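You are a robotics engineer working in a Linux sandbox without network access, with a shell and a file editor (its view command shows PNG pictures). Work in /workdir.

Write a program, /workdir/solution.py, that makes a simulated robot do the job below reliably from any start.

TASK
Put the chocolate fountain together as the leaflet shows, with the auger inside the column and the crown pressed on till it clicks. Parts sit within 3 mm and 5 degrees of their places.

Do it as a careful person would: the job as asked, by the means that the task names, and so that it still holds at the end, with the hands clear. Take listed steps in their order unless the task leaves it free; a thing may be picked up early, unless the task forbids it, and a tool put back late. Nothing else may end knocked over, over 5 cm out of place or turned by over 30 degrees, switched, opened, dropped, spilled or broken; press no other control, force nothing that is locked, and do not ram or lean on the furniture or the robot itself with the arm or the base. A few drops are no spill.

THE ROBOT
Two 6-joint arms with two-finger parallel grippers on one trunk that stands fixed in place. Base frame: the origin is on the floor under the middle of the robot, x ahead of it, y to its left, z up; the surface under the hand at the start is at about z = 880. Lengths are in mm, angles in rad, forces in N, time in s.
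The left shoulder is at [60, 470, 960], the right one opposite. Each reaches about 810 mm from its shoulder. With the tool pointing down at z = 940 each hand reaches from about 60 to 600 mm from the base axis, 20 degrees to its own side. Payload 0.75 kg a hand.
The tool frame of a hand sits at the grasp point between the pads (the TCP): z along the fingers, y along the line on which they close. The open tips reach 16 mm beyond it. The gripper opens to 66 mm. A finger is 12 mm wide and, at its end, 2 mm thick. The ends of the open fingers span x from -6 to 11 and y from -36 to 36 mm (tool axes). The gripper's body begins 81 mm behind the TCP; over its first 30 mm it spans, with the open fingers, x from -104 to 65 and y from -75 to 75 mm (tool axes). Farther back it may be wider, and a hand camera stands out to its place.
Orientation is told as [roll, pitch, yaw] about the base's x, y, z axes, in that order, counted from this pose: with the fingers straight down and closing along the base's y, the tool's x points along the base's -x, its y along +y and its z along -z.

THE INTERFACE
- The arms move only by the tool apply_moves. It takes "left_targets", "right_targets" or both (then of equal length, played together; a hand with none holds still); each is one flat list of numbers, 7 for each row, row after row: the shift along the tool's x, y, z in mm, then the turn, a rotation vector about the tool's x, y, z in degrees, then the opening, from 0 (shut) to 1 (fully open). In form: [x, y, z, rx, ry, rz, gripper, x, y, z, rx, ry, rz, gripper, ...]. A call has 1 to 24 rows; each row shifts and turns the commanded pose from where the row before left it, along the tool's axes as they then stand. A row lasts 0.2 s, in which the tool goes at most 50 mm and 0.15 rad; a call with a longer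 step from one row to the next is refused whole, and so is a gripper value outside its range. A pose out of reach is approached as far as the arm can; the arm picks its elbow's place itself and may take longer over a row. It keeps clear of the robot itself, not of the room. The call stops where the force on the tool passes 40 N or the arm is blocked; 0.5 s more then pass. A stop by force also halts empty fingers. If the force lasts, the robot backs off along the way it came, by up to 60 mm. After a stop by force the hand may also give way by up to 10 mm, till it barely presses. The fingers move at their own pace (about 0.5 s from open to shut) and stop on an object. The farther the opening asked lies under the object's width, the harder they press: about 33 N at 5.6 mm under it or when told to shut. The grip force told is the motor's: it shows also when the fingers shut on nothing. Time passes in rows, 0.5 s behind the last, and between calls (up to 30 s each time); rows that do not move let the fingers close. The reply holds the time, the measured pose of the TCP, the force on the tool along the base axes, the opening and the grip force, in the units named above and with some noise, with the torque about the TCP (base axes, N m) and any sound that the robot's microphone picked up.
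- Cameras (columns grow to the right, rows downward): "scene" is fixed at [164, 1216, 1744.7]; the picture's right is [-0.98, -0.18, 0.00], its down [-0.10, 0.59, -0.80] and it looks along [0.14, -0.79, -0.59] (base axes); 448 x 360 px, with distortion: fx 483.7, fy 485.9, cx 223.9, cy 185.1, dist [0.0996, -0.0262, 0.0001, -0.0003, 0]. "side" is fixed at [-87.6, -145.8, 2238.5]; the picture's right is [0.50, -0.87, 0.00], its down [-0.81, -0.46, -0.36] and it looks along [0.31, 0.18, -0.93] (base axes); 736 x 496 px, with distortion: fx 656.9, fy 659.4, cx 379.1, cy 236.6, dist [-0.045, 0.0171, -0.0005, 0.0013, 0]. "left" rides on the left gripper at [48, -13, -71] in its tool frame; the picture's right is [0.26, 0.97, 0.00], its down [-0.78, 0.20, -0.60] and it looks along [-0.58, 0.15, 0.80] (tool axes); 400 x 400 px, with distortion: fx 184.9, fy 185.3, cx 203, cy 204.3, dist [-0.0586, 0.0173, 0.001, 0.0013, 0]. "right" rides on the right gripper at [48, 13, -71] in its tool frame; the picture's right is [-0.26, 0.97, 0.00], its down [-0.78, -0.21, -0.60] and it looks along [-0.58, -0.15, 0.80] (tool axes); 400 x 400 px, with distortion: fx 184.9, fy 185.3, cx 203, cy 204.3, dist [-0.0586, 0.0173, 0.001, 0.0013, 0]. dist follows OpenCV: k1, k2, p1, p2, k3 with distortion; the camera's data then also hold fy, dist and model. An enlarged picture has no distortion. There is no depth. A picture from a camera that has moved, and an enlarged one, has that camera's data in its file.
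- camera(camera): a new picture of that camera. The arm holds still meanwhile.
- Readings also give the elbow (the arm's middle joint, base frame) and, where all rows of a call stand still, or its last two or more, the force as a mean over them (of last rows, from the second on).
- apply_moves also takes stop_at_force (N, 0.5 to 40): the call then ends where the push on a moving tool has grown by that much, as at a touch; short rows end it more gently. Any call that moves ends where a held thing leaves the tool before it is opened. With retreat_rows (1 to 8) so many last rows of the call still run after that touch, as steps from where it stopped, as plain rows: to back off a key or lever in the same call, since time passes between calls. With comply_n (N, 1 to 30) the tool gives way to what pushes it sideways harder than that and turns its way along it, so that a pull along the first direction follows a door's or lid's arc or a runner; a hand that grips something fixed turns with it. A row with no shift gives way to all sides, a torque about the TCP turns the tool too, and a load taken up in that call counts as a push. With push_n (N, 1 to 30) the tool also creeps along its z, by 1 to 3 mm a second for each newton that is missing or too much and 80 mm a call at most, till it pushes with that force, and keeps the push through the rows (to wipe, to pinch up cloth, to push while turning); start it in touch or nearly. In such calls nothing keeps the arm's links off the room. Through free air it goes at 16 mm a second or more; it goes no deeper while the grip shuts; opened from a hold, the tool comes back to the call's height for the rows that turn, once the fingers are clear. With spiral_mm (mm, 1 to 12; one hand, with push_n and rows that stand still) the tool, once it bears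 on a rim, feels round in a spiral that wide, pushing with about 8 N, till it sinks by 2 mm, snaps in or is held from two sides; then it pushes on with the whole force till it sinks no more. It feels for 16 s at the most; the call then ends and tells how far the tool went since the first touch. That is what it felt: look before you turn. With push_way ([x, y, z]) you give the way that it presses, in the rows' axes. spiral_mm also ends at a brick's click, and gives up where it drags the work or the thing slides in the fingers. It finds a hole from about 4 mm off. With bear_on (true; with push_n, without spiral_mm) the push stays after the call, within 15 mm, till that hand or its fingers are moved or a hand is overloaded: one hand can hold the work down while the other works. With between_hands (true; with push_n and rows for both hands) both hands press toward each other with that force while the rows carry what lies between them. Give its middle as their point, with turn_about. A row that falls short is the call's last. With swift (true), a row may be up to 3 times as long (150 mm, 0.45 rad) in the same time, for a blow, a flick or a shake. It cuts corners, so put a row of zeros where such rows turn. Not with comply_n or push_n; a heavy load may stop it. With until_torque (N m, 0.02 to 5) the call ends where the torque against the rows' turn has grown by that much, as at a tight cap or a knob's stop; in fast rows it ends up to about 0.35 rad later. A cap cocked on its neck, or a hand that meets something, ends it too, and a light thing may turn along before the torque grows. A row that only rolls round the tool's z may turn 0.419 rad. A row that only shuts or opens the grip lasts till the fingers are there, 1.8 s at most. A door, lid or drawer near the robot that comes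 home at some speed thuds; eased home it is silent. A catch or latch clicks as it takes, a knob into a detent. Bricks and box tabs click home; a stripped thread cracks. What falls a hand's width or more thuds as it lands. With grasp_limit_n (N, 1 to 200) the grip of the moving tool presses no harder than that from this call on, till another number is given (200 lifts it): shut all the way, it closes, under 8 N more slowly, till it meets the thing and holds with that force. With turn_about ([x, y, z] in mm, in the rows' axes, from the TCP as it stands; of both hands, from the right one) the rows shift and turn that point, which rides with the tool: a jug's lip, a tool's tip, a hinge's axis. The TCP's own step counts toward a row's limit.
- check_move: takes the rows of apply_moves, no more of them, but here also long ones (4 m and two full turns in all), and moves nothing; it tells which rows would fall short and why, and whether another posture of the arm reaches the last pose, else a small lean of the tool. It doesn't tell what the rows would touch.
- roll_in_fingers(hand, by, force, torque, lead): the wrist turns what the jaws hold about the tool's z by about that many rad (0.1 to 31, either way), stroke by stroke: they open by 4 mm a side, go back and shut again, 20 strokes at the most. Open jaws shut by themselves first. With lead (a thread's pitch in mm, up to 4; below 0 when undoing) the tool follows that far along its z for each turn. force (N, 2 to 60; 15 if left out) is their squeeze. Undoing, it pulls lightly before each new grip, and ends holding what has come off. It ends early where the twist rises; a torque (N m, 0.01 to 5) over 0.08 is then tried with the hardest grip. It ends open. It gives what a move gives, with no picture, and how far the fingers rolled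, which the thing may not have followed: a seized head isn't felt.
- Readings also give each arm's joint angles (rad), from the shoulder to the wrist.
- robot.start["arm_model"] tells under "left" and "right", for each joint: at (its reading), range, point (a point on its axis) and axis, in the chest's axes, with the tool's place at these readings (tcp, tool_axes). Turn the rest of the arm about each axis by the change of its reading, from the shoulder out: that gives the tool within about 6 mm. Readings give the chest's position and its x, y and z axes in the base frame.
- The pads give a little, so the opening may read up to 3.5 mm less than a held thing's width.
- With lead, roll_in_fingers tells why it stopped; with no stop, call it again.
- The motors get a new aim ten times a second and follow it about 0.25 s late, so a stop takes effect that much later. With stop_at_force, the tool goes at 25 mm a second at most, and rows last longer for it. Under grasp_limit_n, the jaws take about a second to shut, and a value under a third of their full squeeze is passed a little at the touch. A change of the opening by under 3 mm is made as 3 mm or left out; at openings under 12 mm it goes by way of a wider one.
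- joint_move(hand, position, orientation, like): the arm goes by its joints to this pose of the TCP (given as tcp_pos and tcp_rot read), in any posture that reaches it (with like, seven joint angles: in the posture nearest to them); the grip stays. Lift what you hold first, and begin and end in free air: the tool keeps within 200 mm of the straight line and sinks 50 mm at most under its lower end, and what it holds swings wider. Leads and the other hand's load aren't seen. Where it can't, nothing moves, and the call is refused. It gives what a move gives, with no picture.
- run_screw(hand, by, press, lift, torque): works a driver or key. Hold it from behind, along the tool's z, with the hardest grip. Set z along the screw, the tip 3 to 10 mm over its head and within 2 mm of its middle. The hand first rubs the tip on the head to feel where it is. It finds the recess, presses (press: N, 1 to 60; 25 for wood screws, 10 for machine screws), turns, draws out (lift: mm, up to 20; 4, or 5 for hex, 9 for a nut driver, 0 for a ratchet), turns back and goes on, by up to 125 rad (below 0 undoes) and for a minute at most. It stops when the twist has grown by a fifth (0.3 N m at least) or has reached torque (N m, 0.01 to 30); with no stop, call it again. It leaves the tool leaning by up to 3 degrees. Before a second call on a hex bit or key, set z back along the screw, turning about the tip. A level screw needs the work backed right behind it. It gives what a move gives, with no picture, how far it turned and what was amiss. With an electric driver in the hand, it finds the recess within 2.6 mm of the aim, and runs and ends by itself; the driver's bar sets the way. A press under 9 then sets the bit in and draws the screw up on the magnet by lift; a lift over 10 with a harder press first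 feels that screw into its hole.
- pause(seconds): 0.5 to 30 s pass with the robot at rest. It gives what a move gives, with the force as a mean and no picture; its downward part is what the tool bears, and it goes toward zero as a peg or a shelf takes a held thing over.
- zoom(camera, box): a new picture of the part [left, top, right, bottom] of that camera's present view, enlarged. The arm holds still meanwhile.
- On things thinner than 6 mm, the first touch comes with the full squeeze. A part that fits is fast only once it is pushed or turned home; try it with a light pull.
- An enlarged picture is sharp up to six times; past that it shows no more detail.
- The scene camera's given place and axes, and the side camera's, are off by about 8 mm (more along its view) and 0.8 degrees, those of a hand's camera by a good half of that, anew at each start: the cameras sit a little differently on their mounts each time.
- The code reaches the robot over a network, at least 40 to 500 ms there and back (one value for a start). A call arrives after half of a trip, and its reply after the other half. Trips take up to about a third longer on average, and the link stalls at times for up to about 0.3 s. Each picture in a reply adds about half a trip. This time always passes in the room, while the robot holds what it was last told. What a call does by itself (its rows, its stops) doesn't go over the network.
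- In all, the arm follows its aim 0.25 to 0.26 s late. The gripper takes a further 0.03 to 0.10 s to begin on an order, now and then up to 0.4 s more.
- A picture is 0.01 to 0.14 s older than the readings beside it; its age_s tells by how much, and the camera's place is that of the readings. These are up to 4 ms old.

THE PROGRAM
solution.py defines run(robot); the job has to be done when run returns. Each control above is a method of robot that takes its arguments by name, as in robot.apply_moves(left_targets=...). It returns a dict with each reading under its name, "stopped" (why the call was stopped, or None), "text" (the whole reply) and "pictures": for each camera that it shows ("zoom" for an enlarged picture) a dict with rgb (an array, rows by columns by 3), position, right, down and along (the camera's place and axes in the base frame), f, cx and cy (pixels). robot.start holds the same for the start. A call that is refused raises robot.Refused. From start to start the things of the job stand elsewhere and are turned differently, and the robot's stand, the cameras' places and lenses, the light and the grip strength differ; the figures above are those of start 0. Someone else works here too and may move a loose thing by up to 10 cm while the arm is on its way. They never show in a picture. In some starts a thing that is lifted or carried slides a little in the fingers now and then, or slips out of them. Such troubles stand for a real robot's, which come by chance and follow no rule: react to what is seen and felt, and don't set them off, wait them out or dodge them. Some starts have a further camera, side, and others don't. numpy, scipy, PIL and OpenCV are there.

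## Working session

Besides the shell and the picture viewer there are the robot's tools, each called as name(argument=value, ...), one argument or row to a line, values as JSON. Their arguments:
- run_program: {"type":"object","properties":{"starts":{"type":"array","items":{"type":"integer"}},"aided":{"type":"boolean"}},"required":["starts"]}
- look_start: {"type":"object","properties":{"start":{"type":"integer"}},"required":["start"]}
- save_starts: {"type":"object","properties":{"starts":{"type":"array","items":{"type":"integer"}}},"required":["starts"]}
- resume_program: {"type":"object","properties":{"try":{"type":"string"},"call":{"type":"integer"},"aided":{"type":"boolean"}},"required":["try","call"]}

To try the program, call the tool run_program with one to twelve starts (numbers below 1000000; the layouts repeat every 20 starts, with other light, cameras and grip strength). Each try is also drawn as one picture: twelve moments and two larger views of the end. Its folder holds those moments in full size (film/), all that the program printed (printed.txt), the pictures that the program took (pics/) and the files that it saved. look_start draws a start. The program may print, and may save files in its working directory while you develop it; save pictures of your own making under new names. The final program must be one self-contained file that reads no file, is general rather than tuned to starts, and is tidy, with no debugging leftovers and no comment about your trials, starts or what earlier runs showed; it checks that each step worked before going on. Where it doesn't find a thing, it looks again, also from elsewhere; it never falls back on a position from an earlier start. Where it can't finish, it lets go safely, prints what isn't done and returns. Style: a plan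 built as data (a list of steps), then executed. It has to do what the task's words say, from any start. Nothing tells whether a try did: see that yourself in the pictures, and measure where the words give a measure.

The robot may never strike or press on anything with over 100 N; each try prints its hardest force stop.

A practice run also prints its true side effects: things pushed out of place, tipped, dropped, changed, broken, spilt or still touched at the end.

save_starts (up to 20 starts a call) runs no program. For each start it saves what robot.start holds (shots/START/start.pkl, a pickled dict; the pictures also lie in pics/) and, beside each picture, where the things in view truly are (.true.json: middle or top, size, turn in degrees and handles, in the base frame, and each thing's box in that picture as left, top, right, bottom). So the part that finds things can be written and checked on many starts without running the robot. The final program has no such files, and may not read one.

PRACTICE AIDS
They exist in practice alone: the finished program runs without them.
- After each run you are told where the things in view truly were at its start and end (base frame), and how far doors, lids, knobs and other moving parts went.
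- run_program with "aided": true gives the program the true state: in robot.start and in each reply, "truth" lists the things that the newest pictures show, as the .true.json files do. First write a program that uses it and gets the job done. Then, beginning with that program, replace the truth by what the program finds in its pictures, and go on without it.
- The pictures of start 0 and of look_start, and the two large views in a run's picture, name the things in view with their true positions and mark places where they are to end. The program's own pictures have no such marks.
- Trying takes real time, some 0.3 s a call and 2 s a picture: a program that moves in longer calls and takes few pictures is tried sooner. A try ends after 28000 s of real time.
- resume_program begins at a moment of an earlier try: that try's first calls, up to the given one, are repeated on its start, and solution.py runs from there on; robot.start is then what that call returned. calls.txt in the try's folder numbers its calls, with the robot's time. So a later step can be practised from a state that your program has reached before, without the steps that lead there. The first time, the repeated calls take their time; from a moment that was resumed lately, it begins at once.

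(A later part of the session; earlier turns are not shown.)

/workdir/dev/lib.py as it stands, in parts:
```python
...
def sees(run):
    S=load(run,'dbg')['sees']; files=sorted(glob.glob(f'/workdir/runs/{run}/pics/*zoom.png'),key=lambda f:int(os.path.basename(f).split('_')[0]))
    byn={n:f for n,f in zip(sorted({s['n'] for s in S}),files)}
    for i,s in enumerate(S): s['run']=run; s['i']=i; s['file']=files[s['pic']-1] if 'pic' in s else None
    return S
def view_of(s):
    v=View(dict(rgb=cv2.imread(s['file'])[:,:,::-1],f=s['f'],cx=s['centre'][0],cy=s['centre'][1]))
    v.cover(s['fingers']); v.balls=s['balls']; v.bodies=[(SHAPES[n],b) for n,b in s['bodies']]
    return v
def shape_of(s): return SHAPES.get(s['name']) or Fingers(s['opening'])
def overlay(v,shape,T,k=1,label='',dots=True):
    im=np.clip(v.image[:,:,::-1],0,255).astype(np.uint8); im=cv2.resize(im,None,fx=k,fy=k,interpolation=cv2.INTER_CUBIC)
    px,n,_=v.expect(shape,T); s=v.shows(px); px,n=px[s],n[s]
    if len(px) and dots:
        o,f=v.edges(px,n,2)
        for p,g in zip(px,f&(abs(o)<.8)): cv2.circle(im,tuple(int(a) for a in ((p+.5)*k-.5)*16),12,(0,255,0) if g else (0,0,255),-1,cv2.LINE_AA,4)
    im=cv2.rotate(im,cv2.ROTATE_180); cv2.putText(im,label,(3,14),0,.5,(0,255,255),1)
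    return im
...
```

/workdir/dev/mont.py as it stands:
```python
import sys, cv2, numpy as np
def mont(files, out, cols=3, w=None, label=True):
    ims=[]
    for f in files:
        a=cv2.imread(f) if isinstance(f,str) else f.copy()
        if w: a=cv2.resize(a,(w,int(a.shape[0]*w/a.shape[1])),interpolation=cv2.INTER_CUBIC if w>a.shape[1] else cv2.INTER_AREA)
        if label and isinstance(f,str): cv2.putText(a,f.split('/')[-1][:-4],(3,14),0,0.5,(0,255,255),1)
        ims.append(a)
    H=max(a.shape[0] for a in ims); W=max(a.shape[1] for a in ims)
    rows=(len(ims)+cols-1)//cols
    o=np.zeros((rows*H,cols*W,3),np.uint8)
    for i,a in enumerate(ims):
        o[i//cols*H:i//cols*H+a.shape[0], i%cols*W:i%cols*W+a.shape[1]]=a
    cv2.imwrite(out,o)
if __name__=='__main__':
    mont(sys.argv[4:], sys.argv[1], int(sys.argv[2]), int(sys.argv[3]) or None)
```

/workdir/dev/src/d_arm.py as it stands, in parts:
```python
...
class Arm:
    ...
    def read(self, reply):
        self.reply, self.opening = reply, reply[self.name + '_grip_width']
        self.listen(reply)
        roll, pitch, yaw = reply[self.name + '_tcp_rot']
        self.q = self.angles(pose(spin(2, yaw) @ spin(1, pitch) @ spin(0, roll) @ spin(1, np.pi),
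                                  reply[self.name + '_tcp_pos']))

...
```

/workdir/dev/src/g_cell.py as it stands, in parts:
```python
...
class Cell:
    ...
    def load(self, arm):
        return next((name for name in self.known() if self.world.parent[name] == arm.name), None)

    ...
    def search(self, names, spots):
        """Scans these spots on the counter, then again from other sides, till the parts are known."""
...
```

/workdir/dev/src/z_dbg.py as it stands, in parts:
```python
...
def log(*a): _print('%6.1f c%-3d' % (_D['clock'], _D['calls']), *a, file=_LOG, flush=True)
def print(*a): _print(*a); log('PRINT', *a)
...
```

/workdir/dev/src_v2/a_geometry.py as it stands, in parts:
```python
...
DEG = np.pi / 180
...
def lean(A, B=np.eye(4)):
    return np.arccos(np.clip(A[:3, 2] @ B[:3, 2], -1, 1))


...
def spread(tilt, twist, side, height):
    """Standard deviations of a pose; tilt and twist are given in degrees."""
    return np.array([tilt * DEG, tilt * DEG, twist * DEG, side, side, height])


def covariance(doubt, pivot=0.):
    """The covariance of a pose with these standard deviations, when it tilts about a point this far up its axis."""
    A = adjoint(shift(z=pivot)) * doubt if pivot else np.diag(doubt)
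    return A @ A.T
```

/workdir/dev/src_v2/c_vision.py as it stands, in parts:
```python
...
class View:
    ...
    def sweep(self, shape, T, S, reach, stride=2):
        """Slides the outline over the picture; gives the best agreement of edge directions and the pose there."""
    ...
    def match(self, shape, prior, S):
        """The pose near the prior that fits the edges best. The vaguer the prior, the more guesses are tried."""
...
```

run_program(
  starts=[212,221,223,226,227,235],
  aided=true,
)

```text
start 212: the program ran to its end; ended at 1883 s after 1559 calls; force stops 0; side effects: none; picture: runs/021_start212/film.png
truly, at the start (base frame, mm): fountain base middle [390.0, 100.0, 936.0], turned -90.0 degrees; fountain basin middle [350.0, 409.0, 903.0], turned -89.0 degrees; fountain auger middle [300.0, 268.0, 961.0], turned -89.0 degrees; fountain column middle [432.0, 273.0, 971.0], turned -89.0 degrees; large fountain tier middle [375.0, -104.0, 903.0], turned -90.0 degrees; medium fountain tier middle [276.0, -212.0, 902.0], turned -90.0 degrees; small fountain tier middle [398.0, -252.0, 901.0], turned -90.0 degrees; fountain crown middle [258.0, -82.0, 899.0], turned -90.0 degrees; blue tray middle [332.0, -168.0, 886.0], turned -90.0 degrees; leaflet middle [578.0, -165.0, 1013.0], turned -90.0 degrees; blue tray middle [358.0, 369.0, 891.0], turned -89.0 degrees; jar lid middle [550.0, -430.0, 972.0], turned -80.0 degrees
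truly, at the end (base frame, mm): fountain base middle [390.0, 100.0, 936.0], turned -90.0 degrees; fountain basin middle [389.0, 100.0, 970.0], turned -126.0 degrees; fountain auger middle [390.0, 100.0, 1050.0], turned -43.0 degrees; fountain column middle [390.0, 100.0, 1042.0], turned -103.0 degrees; large fountain tier middle [390.0, 100.0, 1008.0], turned -113.0 degrees; medium fountain tier middle [390.0, 100.0, 1051.0], turned -41.0 degrees; small fountain tier middle [390.0, 100.0, 1090.0], turned -84.0 degrees; fountain crown middle [319.0, -7.0, 900.0], turned -123.0 degrees; jar lid middle [550.0, -430.0, 972.0], turned -80.0 degrees; blue tray middle [358.0, 369.0, 891.0], turned -89.0 degrees; popping corn jar middle [550.0, -430.0, 927.0], turned -80.0 degrees; ramekin middle [370.0, 660.0, 903.0], turned -90.0 degrees; kitchen scale middle [600.0, 490.0, 889.0], turned -90.0 degrees; ramekin middle [500.0, 670.0, 903.0], turned -90.0 degrees; blue tray middle [332.0, -167.0, 886.0], turned -90.0 degrees; leaflet middle [578.0, -165.0, 1013.0], turned -90.0 degrees
truly, parts that move: kitchen scale tare button slides from 0 (shut) to 2 (open) mm: -0 at the start, -0 to -0 on the way, -0 at the end; left pantry counter cupboard door turns from 0 (shut) to 94 (open) degrees: 0 at the start, 0 to 0 on the way, 0 at the end; top right pantry counter drawer slides from 0 (shut) to 705 (open) mm: 0 at the start, 0 to 0 on the way, 0 at the end; dial turns from 0 (shut) to 355 (open) degrees: 0 at the start, 0 to 0 on the way, 0 at the end; nut mill crank turns from 0 (shut) to 360 (open) degrees: 0 at the start, 0 to 0 on the way, 0 at the end
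Taking stock: injected slip.
Taking stock: injected slip.
Taking stock: injected slip.
Taking stock: not found: crown.
Taking stock: the crown is not where it was.
Taking stock: the crown is not where it was.
Taking stock: the crown is not where it was.
Taking stock: not found: crown.
Taking stock: not found: crown.
Taking stock: not found: crown.
Taking stock: the crown is not where it was.
Taking stock: the crown is not where it was.
Stopped: the crown does not get onto its seat. Not done: press the crown on till it clicks; take the hands clear.
cpu 136 calls 1559 pics 1062 clock 1883

start 221: the program ran to its end; ended at 878 s after 616 calls; force stops 0; side effects: none; picture: runs/021_start221/film.png
truly, at the start (base frame, mm): fountain base middle [390.0, 100.0, 936.0], turned -90.0 degrees; fountain basin middle [355.0, 400.0, 903.0], turned -90.0 degrees; fountain auger middle [303.0, 260.0, 961.0], turned -90.0 degrees; fountain column middle [435.0, 263.0, 971.0], turned -90.0 degrees; large fountain tier middle [377.0, -103.0, 903.0], turned -88.0 degrees; medium fountain tier middle [282.0, -215.0, 902.0], turned -88.0 degrees; small fountain tier middle [405.0, -250.0, 901.0], turned -88.0 degrees; fountain crown middle [260.0, -85.0, 899.0], turned -88.0 degrees; blue tray middle [337.0, -168.0, 886.0], turned -88.0 degrees; leaflet middle [578.0, -165.0, 1013.0], turned -90.0 degrees; blue tray middle [363.0, 360.0, 891.0], turned -90.0 degrees
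truly, at the end (base frame, mm): fountain base middle [390.0, 100.0, 936.0], turned -90.0 degrees; fountain basin middle [390.0, 101.0, 970.0], turned -128.0 degrees; fountain auger middle [390.0, 100.0, 1050.0], turned -43.0 degrees; fountain column middle [391.0, 101.0, 1042.0], turned -104.0 degrees; large fountain tier middle [391.0, 100.0, 1008.0], turned -106.0 degrees; medium fountain tier middle [391.0, 101.0, 1051.0], turned -92.0 degrees; small fountain tier middle [391.0, 101.0, 1090.0], turned -66.0 degrees; fountain crown middle [391.0, 101.0, 1130.0], turned -154.0 degrees; jar lid middle [550.0, -430.0, 972.0], turned -80.0 degrees; blue tray middle [363.0, 360.0, 891.0], turned -90.0 degrees; kitchen scale tare button middle [514.0, 435.0, 899.0], slid to -0.0 (shut 0.0, open 2.0); popping corn jar middle [550.0, -430.0, 927.0], turned -80.0 degrees; ramekin middle [370.0, 660.0, 903.0], turned -90.0 degrees; kitchen scale middle [600.0, 490.0, 889.0], turned -90.0 degrees; ramekin middle [500.0, 670.0, 903.0], turned -90.0 degrees; blue tray middle [337.0, -168.0, 886.0], turned -88.0 degrees
truly, parts that move: kitchen scale tare button slides from 0 (shut) to 2 (open) mm: -0 at the start, -0 to -0 on the way, -0 at the end; top right pantry counter drawer slides from 0 (shut) to 705 (open) mm: 0 at the start, 0 to 0 on the way, 0 at the end; middle pantry counter cupboard door turns from 0 (shut) to 94 (open) degrees: 0 at the start, 0 to 0 on the way, 0 at the end
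Taking stock: the left arm stopped: stopped in row 8 (left hand): the held thing left the tool; the commanded pose is now the measured one.
Taking stock: injected slip.
Taking stock: injected slip.
The fountain is put together.
cpu 47 calls 616 pics 270 clock 878

start 223: the program ran to its end; ended at 695 s after 552 calls; force stops 0; side effects: fountain tier large was dropped, not set down; fountain basin was dropped, not set down; picture: runs/021_start223/film.png
truly, at the start (base frame, mm): fountain base middle [390.0, 50.0, 936.0], turned -90.0 degrees; fountain basin middle [342.0, 361.0, 903.0], turned -94.0 degrees; fountain auger middle [281.0, 225.0, 961.0], turned -94.0 degrees; fountain column middle [598.0, 110.0, 966.0], turned 35.0 degrees; large fountain tier middle [393.0, -144.0, 903.0], turned -91.0 degrees; medium fountain tier middle [293.0, -251.0, 902.0], turned -91.0 degrees; small fountain tier middle [414.0, -292.0, 901.0], turned -91.0 degrees; fountain crown middle [277.0, -120.0, 899.0], turned -91.0 degrees; blue tray middle [350.0, -207.0, 886.0], turned -91.0 degrees; leaflet middle [578.0, -215.0, 1013.0], turned -90.0 degrees; blue tray middle [347.0, 321.0, 891.0], turned -94.0 degrees; jar lid middle [550.0, -480.0, 972.0], turned -80.0 degrees; chopped peanut jar middle [727.0, -103.0, 1236.0], turned -90.0 degrees; kitchen scale tare button middle [514.0, 385.0, 899.0], slid to -0.0 (shut 0.0, open 2.0); wafer pack middle [723.0, -191.0, 975.0], turned -93.0 degrees; popping corn jar middle [550.0, -480.0, 927.0], turned -80.0 degrees
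truly, at the end (base frame, mm): fountain base middle [390.0, 50.0, 936.0], turned -90.0 degrees; fountain basin middle [390.0, 50.0, 970.0], turned -139.0 degrees; fountain auger middle [390.0, 50.0, 1050.0], turned -49.0 degrees; fountain column middle [391.0, 51.0, 1042.0], turned 58.0 degrees; large fountain tier middle [391.0, 51.0, 1008.0], turned -99.0 degrees; medium fountain tier middle [391.0, 51.0, 1051.0], turned -49.0 degrees; small fountain tier middle [391.0, 51.0, 1090.0], turned -33.0 degrees; fountain crown middle [391.0, 51.0, 1130.0], turned -111.0 degrees; jar lid middle [550.0, -480.0, 972.0], turned -80.0 degrees; blue tray middle [347.0, 321.0, 891.0], turned -94.0 degrees; ramekin middle [370.0, 610.0, 903.0], turned -90.0 degrees; kitchen scale tare button middle [514.0, 385.0, 899.0], slid to -0.0 (shut 0.0, open 2.0); popping corn jar middle [550.0, -480.0, 927.0], turned -80.0 degrees; ramekin middle [500.0, 620.0, 903.0], turned -90.0 degrees; blue tray middle [350.0, -207.0, 886.0], turned -91.0 degrees; leaflet middle [578.0, -215.0, 1013.0], turned -90.0 degrees
truly, parts that move: kitchen scale tare button slides from 0 (shut) to 2 (open) mm: -0 at the start, -0 to -0 on the way, -0 at the end; top right pantry counter drawer slides from 0 (shut) to 705 (open) mm: 0 at the start, 0 to 0 on the way, 0 at the end; middle pantry counter cupboard door turns from 0 (shut) to 94 (open) degrees: 0 at the start, 0 to 0 on the way, 0 at the end; nut mill crank turns from 0 (shut) to 360 (open) degrees: 0 at the start, 0 to 0 on the way, 0 at the end
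Taking stock: injected slip.
Taking stock: injected slip.
Taking stock: the medium tier is not where it was.
Taking stock: the medium tier is not where it was.
Taking stock: injected slip.
The fountain is put together.
cpu 40 calls 552 pics 226 clock 694

start 226: the program ran to its end; ended at 1846 s after 1697 calls; force stops 0; side effects: fountain crown on the floor; picture: runs/021_start226/film.png
truly, at the start (base frame, mm): fountain base middle [490.0, 0.0, 936.0], turned -90.0 degrees; fountain basin middle [444.0, 320.0, 903.0], turned -87.0 degrees; fountain auger middle [399.0, 178.0, 961.0], turned -87.0 degrees; fountain column middle [641.0, 12.0, 966.0], turned 26.0 degrees; large fountain tier middle [477.0, -192.0, 903.0], turned -91.0 degrees; medium fountain tier middle [377.0, -299.0, 902.0], turned -91.0 degrees; small fountain tier middle [498.0, -340.0, 901.0], turned -91.0 degrees; fountain crown middle [360.0, -169.0, 899.0], turned -91.0 degrees; blue tray middle [434.0, -255.0, 886.0], turned -91.0 degrees; blue tray middle [454.0, 281.0, 891.0], turned -87.0 degrees; leaflet middle [678.0, -265.0, 1013.0], turned -90.0 degrees
truly, at the end (base frame, mm): fountain base middle [490.0, 0.0, 936.0], turned -90.0 degrees; fountain basin middle [491.0, 0.0, 970.0], turned -90.0 degrees; fountain auger middle [490.0, 0.0, 1050.0], turned -124.0 degrees; fountain column middle [491.0, 1.0, 1042.0], turned 23.0 degrees; large fountain tier middle [491.0, 1.0, 1008.0], turned -143.0 degrees; medium fountain tier middle [491.0, 1.0, 1051.0], turned -36.0 degrees; small fountain tier middle [491.0, 1.0, 1090.0], turned -32.0 degrees; fountain crown middle [373.0, 203.0, 24.0], turned -67.0 degrees; ramekin middle [470.0,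 560.0, 903.0], turned -90.0 degrees; blue tray middle [454.0, 281.0, 891.0], turned -87.0 degrees; blue tray middle [434.0, -255.0, 886.0], turned -91.0 degrees; jar lid middle [650.0, -530.0, 972.0], turned -80.0 degrees; ramekin middle [600.0, 570.0, 903.0], turned -90.0 degrees; kitchen scale tare button middle [614.0, 335.0, 899.0], slid to -0.0 (shut 0.0, open 2.0)
truly, parts that move: kitchen scale tare button slides from 0 (shut) to 2 (open) mm: -0 at the start, -0 to -0 on the way, -0 at the end; left pantry counter cupboard door turns from 0 (shut) to 94 (open) degrees: 0 at the start, 0 to 0 on the way, 0 at the end; top right pantry counter drawer slides from 0 (shut) to 705 (open) mm: 0 at the start, 0 to 0 on the way, 0 at the end; middle pantry counter cupboard door turns from 0 (shut) to 94 (open) degrees: 0 at the start, 0 to 0 on the way, 0 at the end; nut mill crank turns from 0 (shut) to 360 (open) degrees: 0 at the start, 0 to 0 on the way, 0 at the end
Taking stock: injected slip.
Taking stock: injected slip.
Taking stock: the medium tier meets something on its way down.
Taking stock: injected slip.
Taking stock: not found: crown.
Taking stock: the crown is not where it was.
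Taking stock: not found: crown.
Taking stock: not found: crown.
Taking stock: the crown is not where it was.
Taking stock: not found: crown.
Taking stock: the crown is not where it was.
Taking stock: the crown is not where it was.
Taking stock: the crown is not where it was.
Stopped: the crown does not get onto its seat. Not done: press the crown on till it clicks; take the hands clear.
cpu 146 calls 1697 pics 1128 clock 1846

start 227: the program ran to its end; ended at 1543 s after 1911 calls; force stops 0; side effects: none; picture: runs/021_start227/film.png
truly, at the start (base frame, mm): fountain base middle [440.0, 50.0, 936.0], turned -90.0 degrees; fountain basin middle [405.0, 350.0, 903.0], turned -90.0 degrees; fountain auger middle [353.0, 210.0, 961.0], turned -90.0 degrees; fountain column middle [579.0, 92.0, 966.0], turned -154.0 degrees; large fountain tier middle [442.0, -170.0, 903.0], turned -88.0 degrees; medium fountain tier middle [347.0, -281.0, 902.0], turned -88.0 degrees; small fountain tier middle [470.0, -317.0, 901.0], turned -88.0 degrees; fountain crown middle [325.0, -152.0, 899.0], turned -88.0 degrees; blue tray middle [402.0, -235.0, 886.0], turned -88.0 degrees; blue tray middle [413.0, 310.0, 891.0], turned -90.0 degrees; leaflet middle [628.0, -215.0, 1013.0], turned -90.0 degrees
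truly, at the end (base frame, mm): fountain base middle [440.0, 50.0, 936.0], turned -90.0 degrees; fountain basin middle [440.0, 49.0, 970.0], turned -117.0 degrees; fountain auger middle [440.0, 50.0, 1050.0], turned -83.0 degrees; fountain column middle [440.0, 49.0, 1042.0], turned -138.0 degrees; large fountain tier middle [441.0, -121.0, 908.0], turned -92.0 degrees; medium fountain tier middle [347.0, -281.0, 902.0], turned -88.0 degrees; small fountain tier middle [470.0, -317.0, 901.0], turned -88.0 degrees; fountain crown middle [325.0, -152.0, 899.0], turned -88.0 degrees; jar lid middle [600.0, -480.0, 972.0], turned -80.0 degrees; ramekin middle [420.0, 610.0, 903.0], turned -90.0 degrees; blue tray middle [413.0, 310.0, 891.0], turned -90.0 degrees; blue tray middle [402.0, -235.0, 886.0], turned -88.0 degrees; popping corn jar middle [600.0, -480.0, 927.0], turned -80.0 degrees; kitchen scale tare button middle [564.0, 385.0, 899.0], slid to -0.0 (shut 0.0, open 2.0); ramekin middle [550.0, 620.0, 903.0], turned -90.0 degrees; leaflet middle [628.0, -215.0, 1013.0], turned -90.0 degrees
truly, parts that move: kitchen scale tare button slides from 0 (shut) to 2 (open) mm: -0 at the start, -0 to -0 on the way, -0 at the end; top right pantry counter drawer slides from 0 (shut) to 705 (open) mm: 0 at the start, 0 to 0 on the way, 0 at the end
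Taking stock: injected slip.
Taking stock: the large tier is not where it was.
Taking stock: the large tier is not where it was.
Taking stock: the large tier is not where it was.
Taking stock: the large tier is not where it was.
Taking stock: the large tier is not where it was.
Taking stock: the large tier is not where it was.
Taking stock: the large tier is not where it was.
Stopped: the large tier does not get onto its seat. Not done: slide the large tier on; slide the medium tier on; slide the small tier on; press the crown on till it clicks; take the hands clear.
cpu 173 calls 1911 pics 1455 clock 1543

start 235: the program ran to its end; ended at 620 s after 564 calls; force stops 0; side effects: none; picture: runs/021_start235/film.png
truly, at the start (base frame, mm): fountain base middle [390.0, 0.0, 936.0], turned -90.0 degrees; fountain basin middle [352.0, 313.0, 903.0], turned -92.0 degrees; fountain auger middle [296.0, 175.0, 961.0], turned -92.0 degrees; fountain column middle [601.0, 191.0, 966.0], turned 172.0 degrees; large fountain tier middle [388.0, -200.0, 903.0], turned -92.0 degrees; medium fountain tier middle [287.0, -306.0, 902.0], turned -92.0 degrees; small fountain tier middle [407.0, -349.0, 901.0], turned -92.0 degrees; fountain crown middle [254.0, -190.0, 899.0], turned -75.0 degrees; ramekin middle [370.0, 560.0, 903.0], turned -90.0 degrees; blue tray middle [344.0, -263.0, 886.0], turned -92.0 degrees; ramekin middle [500.0, 570.0, 903.0], turned -90.0 degrees; kitchen scale tare button middle [514.0, 335.0, 899.0], slid to -0.0 (shut 0.0, open 2.0); blue tray middle [359.0, 273.0, 891.0], turned -92.0 degrees; kitchen scale middle [600.0, 390.0, 889.0], turned -90.0 degrees; nut mill crank middle [550.0, 742.0, 1052.0], turned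 to 0.0 degrees (shut 0.0, open 360.0); leaflet middle [578.0, -265.0, 1013.0], turned -90.0 degrees
truly, at the end (base frame, mm): fountain base middle [390.0, 0.0, 936.0], turned -90.0 degrees; fountain basin middle [390.0, 1.0, 970.0], turned -113.0 degrees; fountain auger middle [390.0, 0.0, 1050.0], turned -54.0 degrees; fountain column middle [389.0, 1.0, 1042.0], turned 144.0 degrees; large fountain tier middle [389.0, 2.0, 1008.0], turned -129.0 degrees; medium fountain tier middle [389.0, 1.0, 1051.0], turned -115.0 degrees; small fountain tier middle [389.0, 1.0, 1090.0], turned -77.0 degrees; fountain crown middle [389.0, 1.0, 1130.0], turned -70.0 degrees; jar lid middle [550.0, -530.0, 972.0], turned -80.0 degrees; ramekin middle [370.0, 560.0, 903.0], turned -90.0 degrees; blue tray middle [359.0, 274.0, 891.0], turned -92.0 degrees; blue tray middle [344.0, -263.0, 886.0], turned -92.0 degrees; popping corn jar middle [550.0, -530.0, 927.0], turned -80.0 degrees; kitchen scale tare button middle [514.0, 335.0, 899.0], slid to -0.0 (shut 0.0, open 2.0); ramekin middle [500.0, 570.0, 903.0], turned -90.0 degrees; leaflet middle [578.0, -265.0, 1013.0], turned -90.0 degrees
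truly, parts that move: kitchen scale tare button slides from 0 (shut) to 2 (open) mm: -0 at the start, -0 to -0 on the way, -0 at the end; nut mill crank turns from 0 (shut) to 360 (open) degrees: 0 at the start, 0 to 0 on the way, 0 at the end; top right pantry counter drawer slides from 0 (shut) to 705 (open) mm: 0 at the start, 0 to 0 on the way, 0 at the end
Taking stock: injected slip.
Taking stock: the right arm stopped: stopped in row 8 (right hand): the held thing left the tool; the commanded pose is now the measured one.
The fountain is put together.
cpu 41 calls 564 pics 250 clock 620
```

```bash
cd /workdir/runs; grep -E "FAULT|TROUBLE|cand.*True|large tier box.*err" 021_start227/log.txt | awk '$1>300' | cut -c1-150 | grep -E "FAULT|TROUBLE|True| ok |0\.[3-9][0-9] n" | head -24; echo; grep -E "FAULT|TROUBLE|cand.*(True|TRUE)|crown box.*err" 021_start212/log.txt | awk '$1>600' | cut -c1-150 | grep -E "FAULT|TROUBLE|True|TRUE| ok " | head -20; ls 021_start227/film | tail -3; grep -E "FAULT|TROUBLE|UNSEEN|FOUNTAIN" 021_start226/log.txt | head -12| cut -c1-120
```

```text
 313.1 c309   see#190 r large tier box 114 NO 0.35 n196 d [-0.2 -0.1] [0.4 0.1 0.4] chi 0 err [  6.6 -10.8  -5.7] lean 0.0/5
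 313.1 c313   see#193 r large tier box 114 NO 0.39 n196 d [-0.1 -0.1] [0.2 0.2 0. ] chi 0 err [  7.  -10.7  -5.7] lean 0.0/5
 313.1 c317   see#196 r large tier box 113 NO 0.39 n196 d [-0.1 -0.2] [-1.1 -1.7  0.5] chi 0 err [ 8.2 -8.9 -5.7] lean 0.0/5
 321.0 c324   see#200 l large tier box 66 NO 0.32 n134 d [-0.1 -0.1] [-55.8 -27.1  -4.4] chi 30 err [404.7 788.7  -5.7] lean 0.0/5
 326.6 c334   see#205 r large tier box 80 NO 0.41 n186 d [ 0.6 -0. ] [-4.6 -1.8  7.4] chi 8 err [ 10.8 -10.3  -5.7] lean 0.0/5
 326.6 c335   see#206 r large tier box 66 NO 0.34 n177 d [-0.1  0.1] [ 3.1  0.4 -2.4] chi 1 err [ 123.8 -211.7   -5.7] lean 0.0/5
 326.6 c336   see#207 r large tier box 66 NO 0.33 n178 d [ 0.2 -0.2] [-8.9 -2.2  0.7] chi 1 err [ 218.2 -394.8   -5.7] lean 0.0/5
 326.6 c339   see#209 r large tier box 66 NO 0.39 n178 d [ 0.1 -0.1] [-3.1 -5.5  0.9] chi 0 err [ 211.9 -391.3   -5.7] lean 0.0/5
 326.6 c342   see#211 r large tier box 80 NO 0.38 n186 d [ 0.8 -0.3] [-3.4 -2.6  5.4] chi 7 err [11.2 -7.3 -5.7] lean 0.0/5
 326.6 c343   see#212 r large tier box 66 NO 0.31 n177 d [ 0.1 -0.1] [-1.   0.5  1.1] chi 0 err [ 128.  -213.    -5.7] lean 0.0/5
 326.6 c344   see#213 r large tier box 66 NO 0.36 n165 d [-0.  -0.3] [49.5 -4.  11.7] chi 28 err [ 507.2 -251.4   -5.7] lean 0.0/5
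 332.7 c347   see#214 r large tier box 102 NO 0.35 n189 d [ 0.2 -0. ] [ 3.2 -2.9  4.6] chi 3 err [ 3.3 -8.1 -5.7] lean 0.0/5
 332.7 c349   see#216 r large tier box 66 NO 0.31 n168 d [-0.1 -0.2] [57.7  5.5  8.4] chi 31 err [277.8 -67.   -5.7] lean 0.0/5
 332.7 c351   see#217 r large tier box 101 NO 0.39 n189 d [ 0.7 -0.2] [ 0.8 -3.   8.2] chi 11 err [ 4.1 -7.9 -5.7] lean 0.0/5
 332.7 c353   see#219 r large tier box 66 NO 0.32 n168 d [-0.1  0.2] [ 2.5  8.3 -2.4] chi 1 err [321.  -70.8  -5.7] lean 0.0/5
 332.7 c356   see#221 r large tier box 100 NO 0.37 n189 d [ 0.5 -0.1] [0.2 0.8 0. ] chi 1 err [ 11.1 -12.5  -5.7] lean 0.0/5
 349.2 c369   see#226 r large tier box 86 NO 0.37 n180 d [0.4 0.1] [-0.   0.3  0.4] chi 1 err [15.7 -8.9 -5.7] lean 0.0/5
 349.2 c371   see#228 r large tier box 69 NO 0.34 n166 d [-0.   0.2] [12.1 -2.2 -3. ] chi 2 err [ 125.2 -213.1   -5.7] lean 0.0/5
 349.2 c373   see#229 r large tier box 66 NO 0.32 n162 d [ 0.2 -0.5] [62.   9.5 12. ] chi 40 err [290.8 -40.5  -5.7] lean 0.0/5
 349.2 c374   see#230 r large tier box 69 NO 0.33 n166 d [0.3 0.2] [ 7.4  2.4 -0. ] chi 1 err [ 125.2 -217.    -5.7] lean 0.0/5
 349.2 c376   see#231 r large tier box 86 NO 0.38 n180 d [ 0.5 -0.2] [-1.4  1.8  1.7] chi 1 err [16.4 -8.2 -5.7] lean 0.0/5
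 362.4 c388   see#235 l large tier box 69 NO 0.30 n167 d [-0.3 -0.4] [21.2 -3.8  7.2] chi 10 err [-17.7  -4.8  -5.7] lean 0.0/5
 367.0 c392   see#236 l large tier box 66 NO 0.30 n169 d [0.1 0.1] [-2.4 -2.   0.9] chi 0 err [280.2 713.4  -5.7] lean 0.0/5
 367.0 c395   see#237 l large tier box 66 NO 0.39 n169 d [-0.   0.1] [ 1.4  2.1 -0.8] chi 0 err [281.6 714.5  -5.7] lean 0.0/5

 701.0 c508   see#324 l crown box 95 ok 0.92 n142 d [-0.  -0.2] [-4.3  3.5  2.1] chi 3 err [-9.5  0.3  1.8] lean 0.1/0
 706.0 c512   see#325 l crown box 127 ok 0.88 n134 d [ 0.  -0.1] [-0.4  0.2  0.1] chi 0 err [-9.7  0.4  1.9] lean 0.1/0
 709.5 c515   see#326 l crown box 168 ok 0.77 n108 d [ 0.  -0.1] [-0.2  0.2 -0.1] chi 0 err [-9.9  0.5  1.9] lean 0.1/0
 714.1 c518   see#327 l crown box 169 ok 0.71 n84 d [-0.1  0.4] [-0.2 -0.4  0.4] chi 0 err [-9.8 -0.1  1.9] lean 0.5/1
 726.7 c522 FAULT slip crown [282.0, -13.9, 1030.5]
 727.9 c523 TROUBLE injected slip
 745.2 c531    cand crown [315. -12.] False TRUE
 745.2 c534    cand crown [314. -10.] False TRUE
 745.2 c538    cand crown [313. -11.] False TRUE
 756.3 c544    cand crown [310. -10.] False TRUE
 765.7 c553    cand crown [314. -11.] False TRUE
 765.7 c560    cand crown [312. -10.] False TRUE
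 783.0 c570    cand crown [314.  -6.] False TRUE
 783.0 c573    cand crown [314.  -6.] False TRUE
 783.0 c575    cand crown [312.  -5.] False TRUE
 801.3 c589    cand crown [315. -10.] False TRUE
 801.3 c597    cand crown [316. -10.] False TRUE
 824.3 c624    cand crown [310.  -8.] False TRUE
 834.5 c629    cand crown [315. -10.] False TRUE
 834.5 c632    cand crown [316. -10.] False TRUE
09_1049s.png
10_1289s.png
11_1543s.png
 158.3 c125 FAULT slip basin [433.3, 322.0, 1076.3]
 159.4 c126 TROUBLE injected slip
 367.9 c301 FAULT slip large tier [483.9, -197.6, 1048.4]
 369.0 c302 TROUBLE injected slip
 449.7 c364 FAULT base belief [-13.79   8.27   0.  ]
 473.8 c380    insp [ 1.28 -0.43 81.87] lean 1.0 UNSEEN
 478.1 c381 TROUBLE the medium tier meets something on its way down
 556.6 c435    insp [ -1.02  -0.05 110.14] lean 0.2 UNSEEN
 603.4 c466 FOUNTAIN [479.37   6.81 878.23]
 617.9 c472 FOUNTAIN [490.9   -2.4  880.17]
 766.8 c591 FAULT slip crown [392.0, -112.0, 1111.3]
 767.9 c592 TROUBLE injected slip
```

```bash
cd /workdir/runs; ls 021_start212/pics | head -5; ls 021_start212/pics | wc -l; python - <<'E'
import pickle,glob
from PIL import Image
ims=[]
for d,calls in (('021_start212',(531,570)),('021_start227',(309,347))):
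    S=pickle.load(open(d+'/dbg.pkl','rb'))['sees']
    for c in calls:
        s=[s for s in S if s['n']==c][0]
        print(d,c,s['pic'],s['truth'].get(s['name']))
        f=sorted(glob.glob(d+'/pics/%03d_*.png'%s['pic']))
        if f: ims.append(Image.open(f[0]).resize((380,380)))
M=Image.new('RGB',(380*len(ims),380))
for i,m in enumerate(ims): M.paste(m,(380*i,0))
M.save('/workdir/dev/m.png')
E
```

```text
000_left.json
000_left.png
000_right.json
000_right.png
000_scene.json
2132
021_start212 531 239 {'name': 'fountain crown', 'centre': [319.0, -7.0, 900.0], 'size': [56.0, 56.0, 28.0], 'yaw': -123.0, 'tilt': 18, 'foot_top_z': [875.0, 926.0]}
021_start212 570 271 {'name': 'fountain crown', 'centre': [319.0, -7.0, 900.0], 'size': [56.0, 56.0, 28.0], 'yaw': -123.0, 'tilt': 18, 'foot_top_z': [875.0, 926.0]}
021_start227 309 170 {'name': 'large fountain tier', 'centre': [441.0, -121.0, 908.0], 'size': [132.0, 132.0, 36.0], 'yaw': -92.0, 'tilt': 5, 'foot_top_z': [885.0, 932.0]}
021_start227 347 203 {'name': 'large fountain tier', 'centre': [441.0, -121.0, 908.0], 'size': [132.0, 132.0, 36.0], 'yaw': -92.0, 'tilt': 5, 'foot_top_z': [885.0, 932.0]}Traceback (most recent call last):
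    fh = fp.fileno()
         ^^^^^^^^^
AttributeError: '_idat' object has no attribute 'fileno'

During handling of the above exception, another exception occurred:

Traceback (most recent call last):
  File "<stdin>", line 13, in <module>
ValueError: cannot write empty image
```

View /workdir/dev/m.png

```bash
cd /workdir/runs; ls 021_start212/pics | sed -n '10,14p'; cat ../dev/lib.py
```

```text
005_zoom.png
008_zoom.json
008_zoom.png
012_zoom.json
012_zoom.png
import pickle,glob,types,time,sys,copy,json,os
exec(''.join(open(n).read() for n in sorted(glob.glob('/workdir/dev/src/[a-h]_*.py'))))
sys.path.insert(0,'/workdir/dev')
from mont import mont
np.set_printoptions(precision=2, suppress=True, linewidth=200)
def load(run, n): return pickle.load(open(f'/workdir/runs/{run}/{n}.pkl','rb'))
def campose(p): return pose(np.column_stack([p['right'],p['down'],p['along']]),p['position'])
def sees(run):
    S=load(run,'dbg')['sees']; files=sorted(glob.glob(f'/workdir/runs/{run}/pics/*zoom.png'),key=lambda f:int(os.path.basename(f).split('_')[0]))
    byn={n:f for n,f in zip(sorted({s['n'] for s in S}),files)}
    for i,s in enumerate(S): s['run']=run; s['i']=i; s['file']=files[s['pic']-1] if 'pic' in s else None
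    return S
def view_of(s):
    v=View(dict(rgb=cv2.imread(s['file'])[:,:,::-1],f=s['f'],cx=s['centre'][0],cy=s['centre'][1]))
    v.cover(s['fingers']); v.balls=s['balls']; v.bodies=[(SHAPES[n],b) for n,b in s['bodies']]
    return v
def shape_of(s): return SHAPES.get(s['name']) or Fingers(s['opening'])
def overlay(v,shape,T,k=1,label='',dots=True):
    im=np.clip(v.image[:,:,::-1],0,255).astype(np.uint8); im=cv2.resize(im,None,fx=k,fy=k,interpolation=cv2.INTER_CUBIC)
    px,n,_=v.expect(shape,T); s=v.shows(px); px,n=px[s],n[s]
    if len(px) and dots:
        o,f=v.edges(px,n,2)
        for p,g in zip(px,f&(abs(o)<.8)): cv2.circle(im,tuple(int(a) for a in ((p+.5)*k-.5)*16),12,(0,255,0) if g else (0,0,255),-1,cv2.LINE_AA,4)
    im=cv2.rotate(im,cv2.ROTATE_180); cv2.putText(im,label,(3,14),0,.5,(0,255,255),1)
    return im
def fit_shape(groups,build,par,free,reaches=(5,4,3,2,2,2),damp=1.):
    """groups: [([views], T, S)] ; Gauss-Newton over the shape's parameters with the poses marginalised"""
    par=dict(par); Ts=[g[1] for g in groups]
    def bare(p):
        s=build(p); s.hides=lambda pts,eye: np.zeros(len(pts),bool); return s
    for reach in reaches:
        shape=build(par); b0=bare(par); bs=[bare({**par,k:par[k]+1e-4}) for k in free]; A=np.eye(len(free))*damp; b=np.zeros(len(free)); keep=[]; sup=[]
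        for gi,(views,T0,S) in enumerate(groups):
            T=Ts[gi]; eye=inv(T)[:3,3]; P,W=b0.outline(eye); dP=[x.outline(eye)[0] for x in bs]
            dP=np.array([(d-P)/1e-4 if d.shape==P.shape else 0*P for d in dP]).reshape(len(free),len(P),3); Js=[];Rs=[];Fs=[]
            for v in views:
                vis=~shape.hides(P,eye); seen=carry(T,P); vis&=v.shows(v.project(seen))&(seen[:,2]>15)
                for o,back in v.bodies: vis&=~o.hides(carry(back,seen),back[:3,3])
                if len(v.balls):
                    al=np.clip(seen@v.balls[:,:3].T/(seen**2).sum(1)[:,None],0,1); vis&=(norm(al[...,None]*seen[:,None]-v.balls[:,:3],axis=2)>v.balls[:,3]).all(1)
                if vis.sum()<5: continue
                sl=v.slopes(T,P[vis]); w=np.einsum('nij,nj->ni',sl[...,3:],W[vis]); n=w[:,::-1]*[-1,1]/norm(w,axis=1)[:,None]; J=np.einsum('ni,nij->nj',n,sl)
                o,f=v.edges(v.project(seen[vis]),n,reach); Js.append(np.c_[J,np.einsum('nj,knj->nk',J[:,3:],dP[:,vis])]); Rs.append(o); Fs.append(f)
            if not Js: continue
            J,r,f=np.vstack(Js),np.concatenate(Rs),np.concatenate(Fs); w=f/(1+(r/(reach/3))**2)/2; H=(J.T*w)@J; g=(J.T*w)@r
            H[:6,:6]+=inv(S); g[:6]+=inv(S)@gap(T,T0); K=inv(H[:6,:6]); A+=H[6:,6:]-H[6:,:6]@K@H[:6,6:]; b+=g[6:]-H[6:,:6]@K@g[:6]; keep.append((gi,K,H,g)); sup.append(np.mean(f*np.exp(-(r/.8)**2)))
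        d=solve(A,b)
        for k,x in zip(free,d): par[k]+=x
        for gi,K,H,g in keep: Ts[gi]=Ts[gi]@nudge(K@(g[:6]-H[:6,6:]@d))
    print('support %.3f'%np.mean(sup),' '.join('%s=%.2f(%.2f)'%(k,par[k],s) for k,s in zip(free,np.sqrt(np.diag(inv(A))))))
    return par,Ts
def truth(s):
    T={}
    for f in glob.glob(f'/workdir/shots/{s}/pics/*.true.json'):
        for t in json.load(open(f))['things']:
            if 'fountain' in t['name']: T[t['name'].replace('fountain ','')]=np.r_[t['centre'][:2],t['foot_top_z'][0]]
    return T
def fake(s):
    r=types.SimpleNamespace(start=pickle.load(open(f'/workdir/shots/{s}/start.pkl','rb')))
    c=Fitter(r); T=truth(s)
    for n,p in T.items(): c.world.put(n,'counter',shift(*p-880*UP),spread(1,1,1,1))
    c.mark_site(); return c,T
def restore(c,S):
    S=copy.deepcopy(S); w=c.world; k=lambda n: getattr(c,n[1]) if isinstance(n,tuple) else n
    w.x,w.P=S['x'],S['P']; w.slot={k(n):v for n,v in S['slot'].items()}; w.parent={k(n):k(v) for n,v in S['parent'].items()}; w.rest={k(n):v for n,v in S['rest'].items()}
    for a,v in zip(c.arms,S['arms']): vars(a).update(v)
    vars(c).update(S['other']); h=S['hold']; c.hold=h and Hold(h[0],h[1],getattr(c,h[2]),Grip(*h[3]),*h[4:]); return c
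def state(run,i):
    S=load(run,'dbg')['states']; S=S[i] if isinstance(i,int) else [s for s in S if i in s['tag']][0]
    return restore(fake(0)[0],S),S
SEATS=[st.arguments[0] for st in PLAN if st.arguments]
```

```bash
cd /workdir/dev; cat > t28.py <<'E'
from lib import *
ims=[]
for d,calls in (('021_start212',(531,570)),('021_start227',(309,347))):
    S=sees(d)
    for c in calls:
        s=[s for s in S if s['n']==c][0]; v=view_of(s)
        ims.append(cv2.resize(overlay(v,shape_of(s),s['pose'],1,'%s %.2f'%(s['name'],s['support'])),(380,380)))
cv2.imwrite('m.png',np.hstack(ims))
E
python t28.py
```

```text
(no output)
```

View /workdir/dev/m.png

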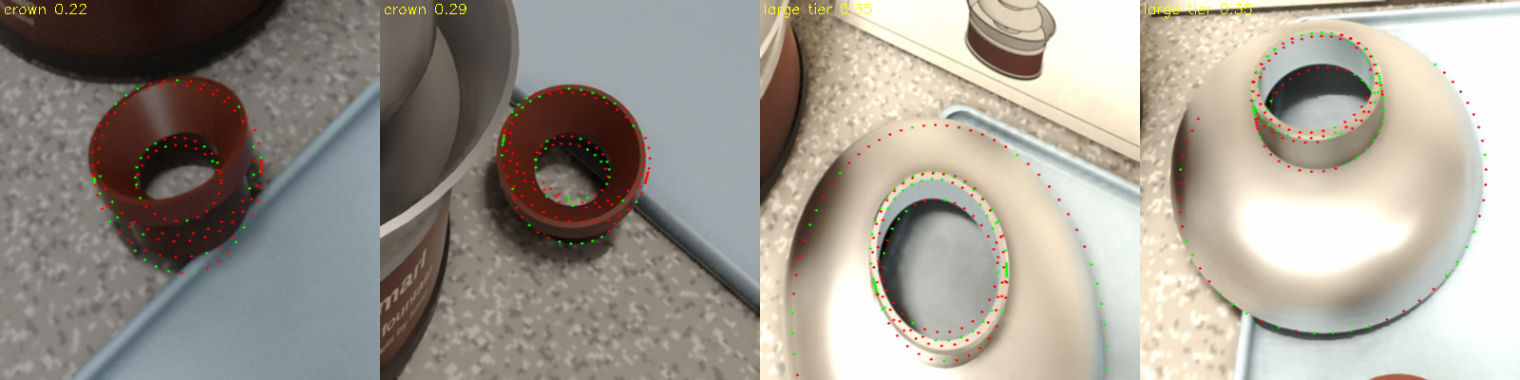

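```bash
cd /workdir/dev; cat > t29.py <<'E'
from lib import *
import re,collections
rng=np.random.default_rng(1)
out=collections.defaultdict(list); t0=time.time()
for d in ['021_start212','021_start227','021_start226','021_start223','021_start221','021_start235']:
    S=sees(d); L=open(f'/workdir/runs/{d}/log.txt').read().split('\n'); C=[]
    for a,b in zip(L,L[1:]):
        m=re.search(r'see#(\d+)',a)
        if m and ' cand ' in b: C.append((S[int(m[1])],'TRUE' in b))
    tilted=[c for c in C if c[1] and c[0]['truth'][c[0]['name']].get('tilt',0)>2]
    level=[c for c in C if c[1] and c[0]['truth'][c[0]['name']].get('tilt',0)<=2 and c[0]['name'] not in('base','auger','column')]
    false=[c for c in C if not c[1] and c[0]['name'] not in('base','auger','column')]
    for kind,cs,n in (('tilted',tilted,22),('level',level,8),('false',false,35)):
        for i in rng.permutation(len(cs))[:n]:
            s=cs[i][0]; v=view_of(s); sh=shape_of(s); S2=s['S']+covariance(spread(8,0,0,4),sh.height/2)
            best=(0,0,0,0)
            for k in range(3):
                m=v.match(sh,s['prior'],S2)
                if m and m.count>=70:
                    best=max(best,(m.support,v.sweep(sh,m.pose,S2,0)[0],lean(m.pose,s['prior'])/DEG,s['support'] or 0))
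                if best[0]>.6: break
            out[kind,s['name']].append(best)
for k in sorted(out):
    A=np.array(sorted(out[k])); print(k,len(A))
    if k[0]=='false': A=A[-8:]
    for row,n in zip(A.T,('sup','acc','lean','old')): print('   ',n,np.round(row,2 if n!='lean' else 1))
print(time.time()-t0)
E
OMP_NUM_THREADS=1 python t29.py
```

```text
('false', 'crown') 78
    sup [0.45 0.45 0.45 0.45 0.46 0.49 0.54 0.57]
    acc [0.81 0.52 0.91 0.45 0.51 0.41 0.44 0.36]
    lean [27.2  9.3 17.5 15.5  8.7  9.3 24.3 18.1]
    old [0.3  0.37 0.3  0.35 0.42 0.34 0.22 0.31]
('false', 'large tier') 40
    sup [0.44 0.45 0.49 0.56 0.58 0.58 0.62 0.7 ]
    acc [0.18 0.53 0.57 0.66 0.38 0.72 0.73 0.65]
    lean [ 1.8 32.9 24.7 33.9 12.4 23.2 29.3 29.2]
    old [0.3  0.3  0.24 0.19 0.47 0.23 0.3  0.29]
('false', 'medium tier') 12
    sup [0.34 0.35 0.36 0.37 0.39 0.4  0.45 0.48]
    acc [0.36 0.45 0.24 0.47 0.45 0.62 0.38 0.51]
    lean [ 8.1 20.3 13.   8.3 12.3  2.2 15.9 13.7]
    old [0.21 0.26 0.29 0.26 0.25 0.26 0.26 0.39]
('false', 'small tier') 14
    sup [0.31 0.32 0.36 0.37 0.37 0.46 0.48 0.51]
    acc [0.02 0.31 0.52 0.54 0.68 0.1  0.58 0.38]
    lean [ 2.6 13.6  9.3 33.3 14.7 10.8  8.1 19.4]
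    old [0.27 0.3  0.29 0.31 0.27 0.48 0.36 0.36]
('level', 'basin') 9
    sup [0.64 0.79 0.8  0.81 0.81 0.82 0.83 0.85 0.87]
    acc [0.87 0.84 0.89 0.85 0.92 0.87 0.87 0.89 0.91]
    lean [0.7 0.  0.  1.  0.7 1.  0.7 0.3 0. ]
    old [0.64 0.79 0.8  0.81 0.81 0.82 0.83 0.85 0.51]
('level', 'crown') 8
    sup [0.8  0.85 0.86 0.86 0.87 0.87 0.89 0.92]
    acc [0.8  0.8  0.85 0.9  0.77 0.9  0.86 0.94]
    lean [0.6 0.  0.7 0.  0.9 0.  0.  0.2]
    old [0.8  0.85 0.86 0.86 0.87 0.87 0.89 0.92]
('level', 'large tier') 9
    sup [0.68 0.74 0.74 0.79 0.8  0.83 0.84 0.87 0.88]
    acc [0.79 0.89 0.87 0.78 0.86 0.93 0.88 0.83 0.88]
    lean [0.6 0.  0.  0.  0.2 0.  0.  0.9 0.1]
    old [0.68 0.73 0.74 0.78 0.8  0.82 0.84 0.87 0.88]
('level', 'medium tier') 6
    sup [0.74 0.75 0.75 0.77 0.81 0.85]
    acc [0.93 0.89 0.89 0.93 0.94 0.93]
    lean [0.4 0.  0.  0.4 0.6 0.4]
    old [0.71 0.74 0.75 0.79 0.8  0.84]
('level', 'small tier') 7
    sup [0.61 0.77 0.77 0.79 0.8  0.84 0.85]
    acc [0.77 0.78 0.83 0.74 0.8  0.83 0.88]
    lean [0.  0.2 0.  0.  0.  0.  0. ]
    old [0.6  0.77 0.77 0.79 0.8  0.84 0.84]
('tilted', 'crown') 22
    sup [0.   0.   0.67 0.67 0.7  0.72 0.73 0.73 0.74 0.75 0.75 0.75 0.8  0.82 0.85 0.87 0.88 0.88 0.9  0.9  0.92 0.93]
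    acc [0.   0.   0.78 0.77 0.76 0.76 0.76 0.76 0.8  0.82 0.81 0.82 0.76 0.79 0.8  0.8  0.8  0.82 0.89 0.86 0.85 0.87]
    lean [ 0.   0.  18.4 18.3 18.4 18.3 18.4 18.3 18.4 18.4 18.4 18.4 18.3 18.5 18.4 18.6 18.6 18.5 18.4 18.6 18.6 18.5]
    old [0.   0.   0.22 0.23 0.25 0.23 0.23 0.21 0.19 0.2  0.2  0.22 0.21 0.21 0.26 0.19 0.19 0.19 0.27 0.31 0.25 0.32]
('tilted', 'large tier') 24
    sup [0.   0.72 0.72 0.73 0.73 0.73 0.74 0.74 0.74 0.75 0.75 0.76 0.77 0.78 0.8  0.82 0.83 0.84 0.84 0.84 0.85 0.85 0.86 0.86]
    acc [0.   0.92 0.92 0.93 0.91 0.94 0.86 0.85 0.86 0.86 0.86 0.93 0.93 0.9  0.9  0.89 0.89 0.88 0.87 0.85 0.84 0.86 0.85 0.84]
    lean [0.  4.9 4.9 5.6 4.4 5.6 4.9 5.2 5.1 3.1 3.4 4.5 4.4 4.7 4.6 4.5 4.5 4.3 4.7 4.4 4.6 4.5 4.4 4.3]
    old [0.   0.42 0.42 0.45 0.43 0.44 0.29 0.31 0.31 0.51 0.52 0.43 0.44 0.33 0.41 0.43 0.43 0.55 0.37 0.57 0.4  0.39 0.36 0.41]
('tilted', 'medium tier') 2
    sup [0.77 0.77]
    acc [0.87 0.88]
    lean [3.9 3.9]
    old [0.49 0.5 ]
108.7091166973114
```

```bash
cd /workdir/runs; grep -E "FAULT|TROUBLE|cand medium.*TRUE|HOLD (medium|large)|medium tier box.*err" 021_start223/log.txt | awk '$1>280 && $1<480' | grep -vE "NO 0\.[0-3]" | cut -c1-150 | head -24; python - <<'E'
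import pickle,glob
for d in sorted(glob.glob('/workdir/runs/01[3-7]_*')+glob.glob('/workdir/runs/02*')):
    try: S=pickle.load(open(d+'/dbg.pkl','rb'))['sees']
    except Exception: continue
    seen=set()
    for s in S:
        t=s.get('truth',{}).get(s['name'])
        if t and s['parent']=='counter' and t.get('tilt',0)>1 and t['centre'][2]<980 and (s['name'],t['tilt']) not in seen:
            seen.add((s['name'],t['tilt'])); print(d[-12:],s['n'],s['name'],t['centre'],t['tilt'])
E
```

```text
 291.7 c246 FAULT slip large tier [397.6, -132.5, 1068.8]
 292.8 c247 TROUBLE injected slip
 302.5 c254 HOLD large tier right (30.5, 55, 36) cost 13 dip 36 yaws 73 71 None at [ 400.04 -126.42  886.41]
 362.8 c308 HOLD medium tier right (28.5, 48.6, 36) cost 6 dip 36 yaws 7 57 None at [ 300.27 -253.45  883.8 ]
 367.2 c310   see#184 r medium tier box 154 ok 0.76 n138 d [-0.2  0.3] [-2.2  1.8 -0.2] chi 1 err [ 5.3 -0.4 -1.1] lean 0.1/0
 369.3 c312   see#185 r medium tier box 193 ok 0.68 n135 d [-0.1  0.3] [-0.5  0.  -0.2] chi 1 err [ 5.2 -0.2 -0.9] lean 0.1/0
 372.4 c315   see#186 r medium tier box 272 ok 0.73 n125 d [-0.1  0.4] [-0.7 -0.  -0.5] chi 2 err [ 5.2 -0.1 -0.8] lean 0.2/0
 378.4 c319 FAULT base belief [22.28  3.62  0.  ]
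 378.4 c320   see#187 r medium tier box 270 ok 0.78 n95 d [-0.1  0.4] [0.2 0.3 0.5] chi 0 err [ 5.9 -0.2 -0.8] lean 1.0/1
 388.9 c325   see#188 r medium tier box 269 ok 0.79 n92 d [0.  0.1] [-0.1 -0.  -0. ] chi 0 err [ 4.4 -0.3 -0.4] lean 0.5/0
 388.9 c326   see#191 l medium tier box 215 ok 0.67 n93 d [ 0.1 -0.1] [ 0.5 -0.  -0.6] chi 1 err [ 4.6 -0.1 -0.8] lean 0.4/0
 391.1 c329   see#194 r medium tier box 269 ok 0.79 n93 d [0.  0.1] [-0.1  0.   0.1] chi 0 err [ 4.5 -0.1 -1.3] lean 0.4/1
 398.3 c332   see#195 r medium tier box 270 ok 0.81 n92 d [ 0.1 -0. ] [-0.   0.1  0. ] chi 0 err [ 5.5 -0.7 -1.2] lean 0.9/1
 429.8 c355   see#196 r medium tier box 159 ok 0.44 n142 d [ 0.2 -0.3] [ 3.9 -1.9  0.7] chi 2 err [ 4.5 -2.  -2.4] lean 0.1/4
 444.0 c361 HOLD medium tier right (28.5, 48.6, 36) cost 6 dip 36 yaws 66 57 None at [ 401.37 -125.08  886.61]
 447.9 c363   see#207 r medium tier box 157 NO 0.42 n140 d [ 0.4 -0.6] [-0.7  0.1  0.6] chi 2 err [ 4.4 -2.1 -2.4] lean 0.1/4
 447.9 c363 TROUBLE the medium tier is not where it was
 457.9 c370   see#208 r medium tier box 79 ok 0.49 n185 d [1.1 0.1] [-4.3 -0.9  6.4] chi 12 err [ 6.6 -2.3 -2.7] lean 0.2/4
 457.9 c370    cand medium tier [ 407. -124.] True TRUE
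 457.9 c370 HOLD medium tier right (28.5, 48.6, 36) cost 7 dip 36 yaws 66 43 None at [ 403.56 -125.28  886.34]
 461.7 c372   see#209 r medium tier box 160 NO 0.41 n138 d [0.7 0.1] [-2.6  0.1  0.3] chi 3 err [ 6.6 -2.3 -2.7] lean 0.2/4
 461.7 c372 TROUBLE the medium tier is not where it was
 471.9 c379   see#210 r medium tier box 81 ok 0.50 n185 d [1.1 0. ] [-1.4 -0.6  6.5] chi 11 err [ 6.6 -2.6 -2.5] lean 0.2/4
 471.9 c379    cand medium tier [ 404. -125.] True TRUE
021_start212 104 basin [313.0, 403.0, 907.0] 3
021_start212 531 crown [319.0, -7.0, 900.0] 18
021_start223 254 large tier [393.0, -125.0, 907.0] 3
021_start223 355 medium tier [397.0, -123.0, 906.0] 4
021_start226 309 large tier [482.0, -186.0, 906.0] 3
021_start226 600 crown [373.0, 203.0, 24.0] 73
021_start227 253 large tier [441.0, -121.0, 908.0] 5
```

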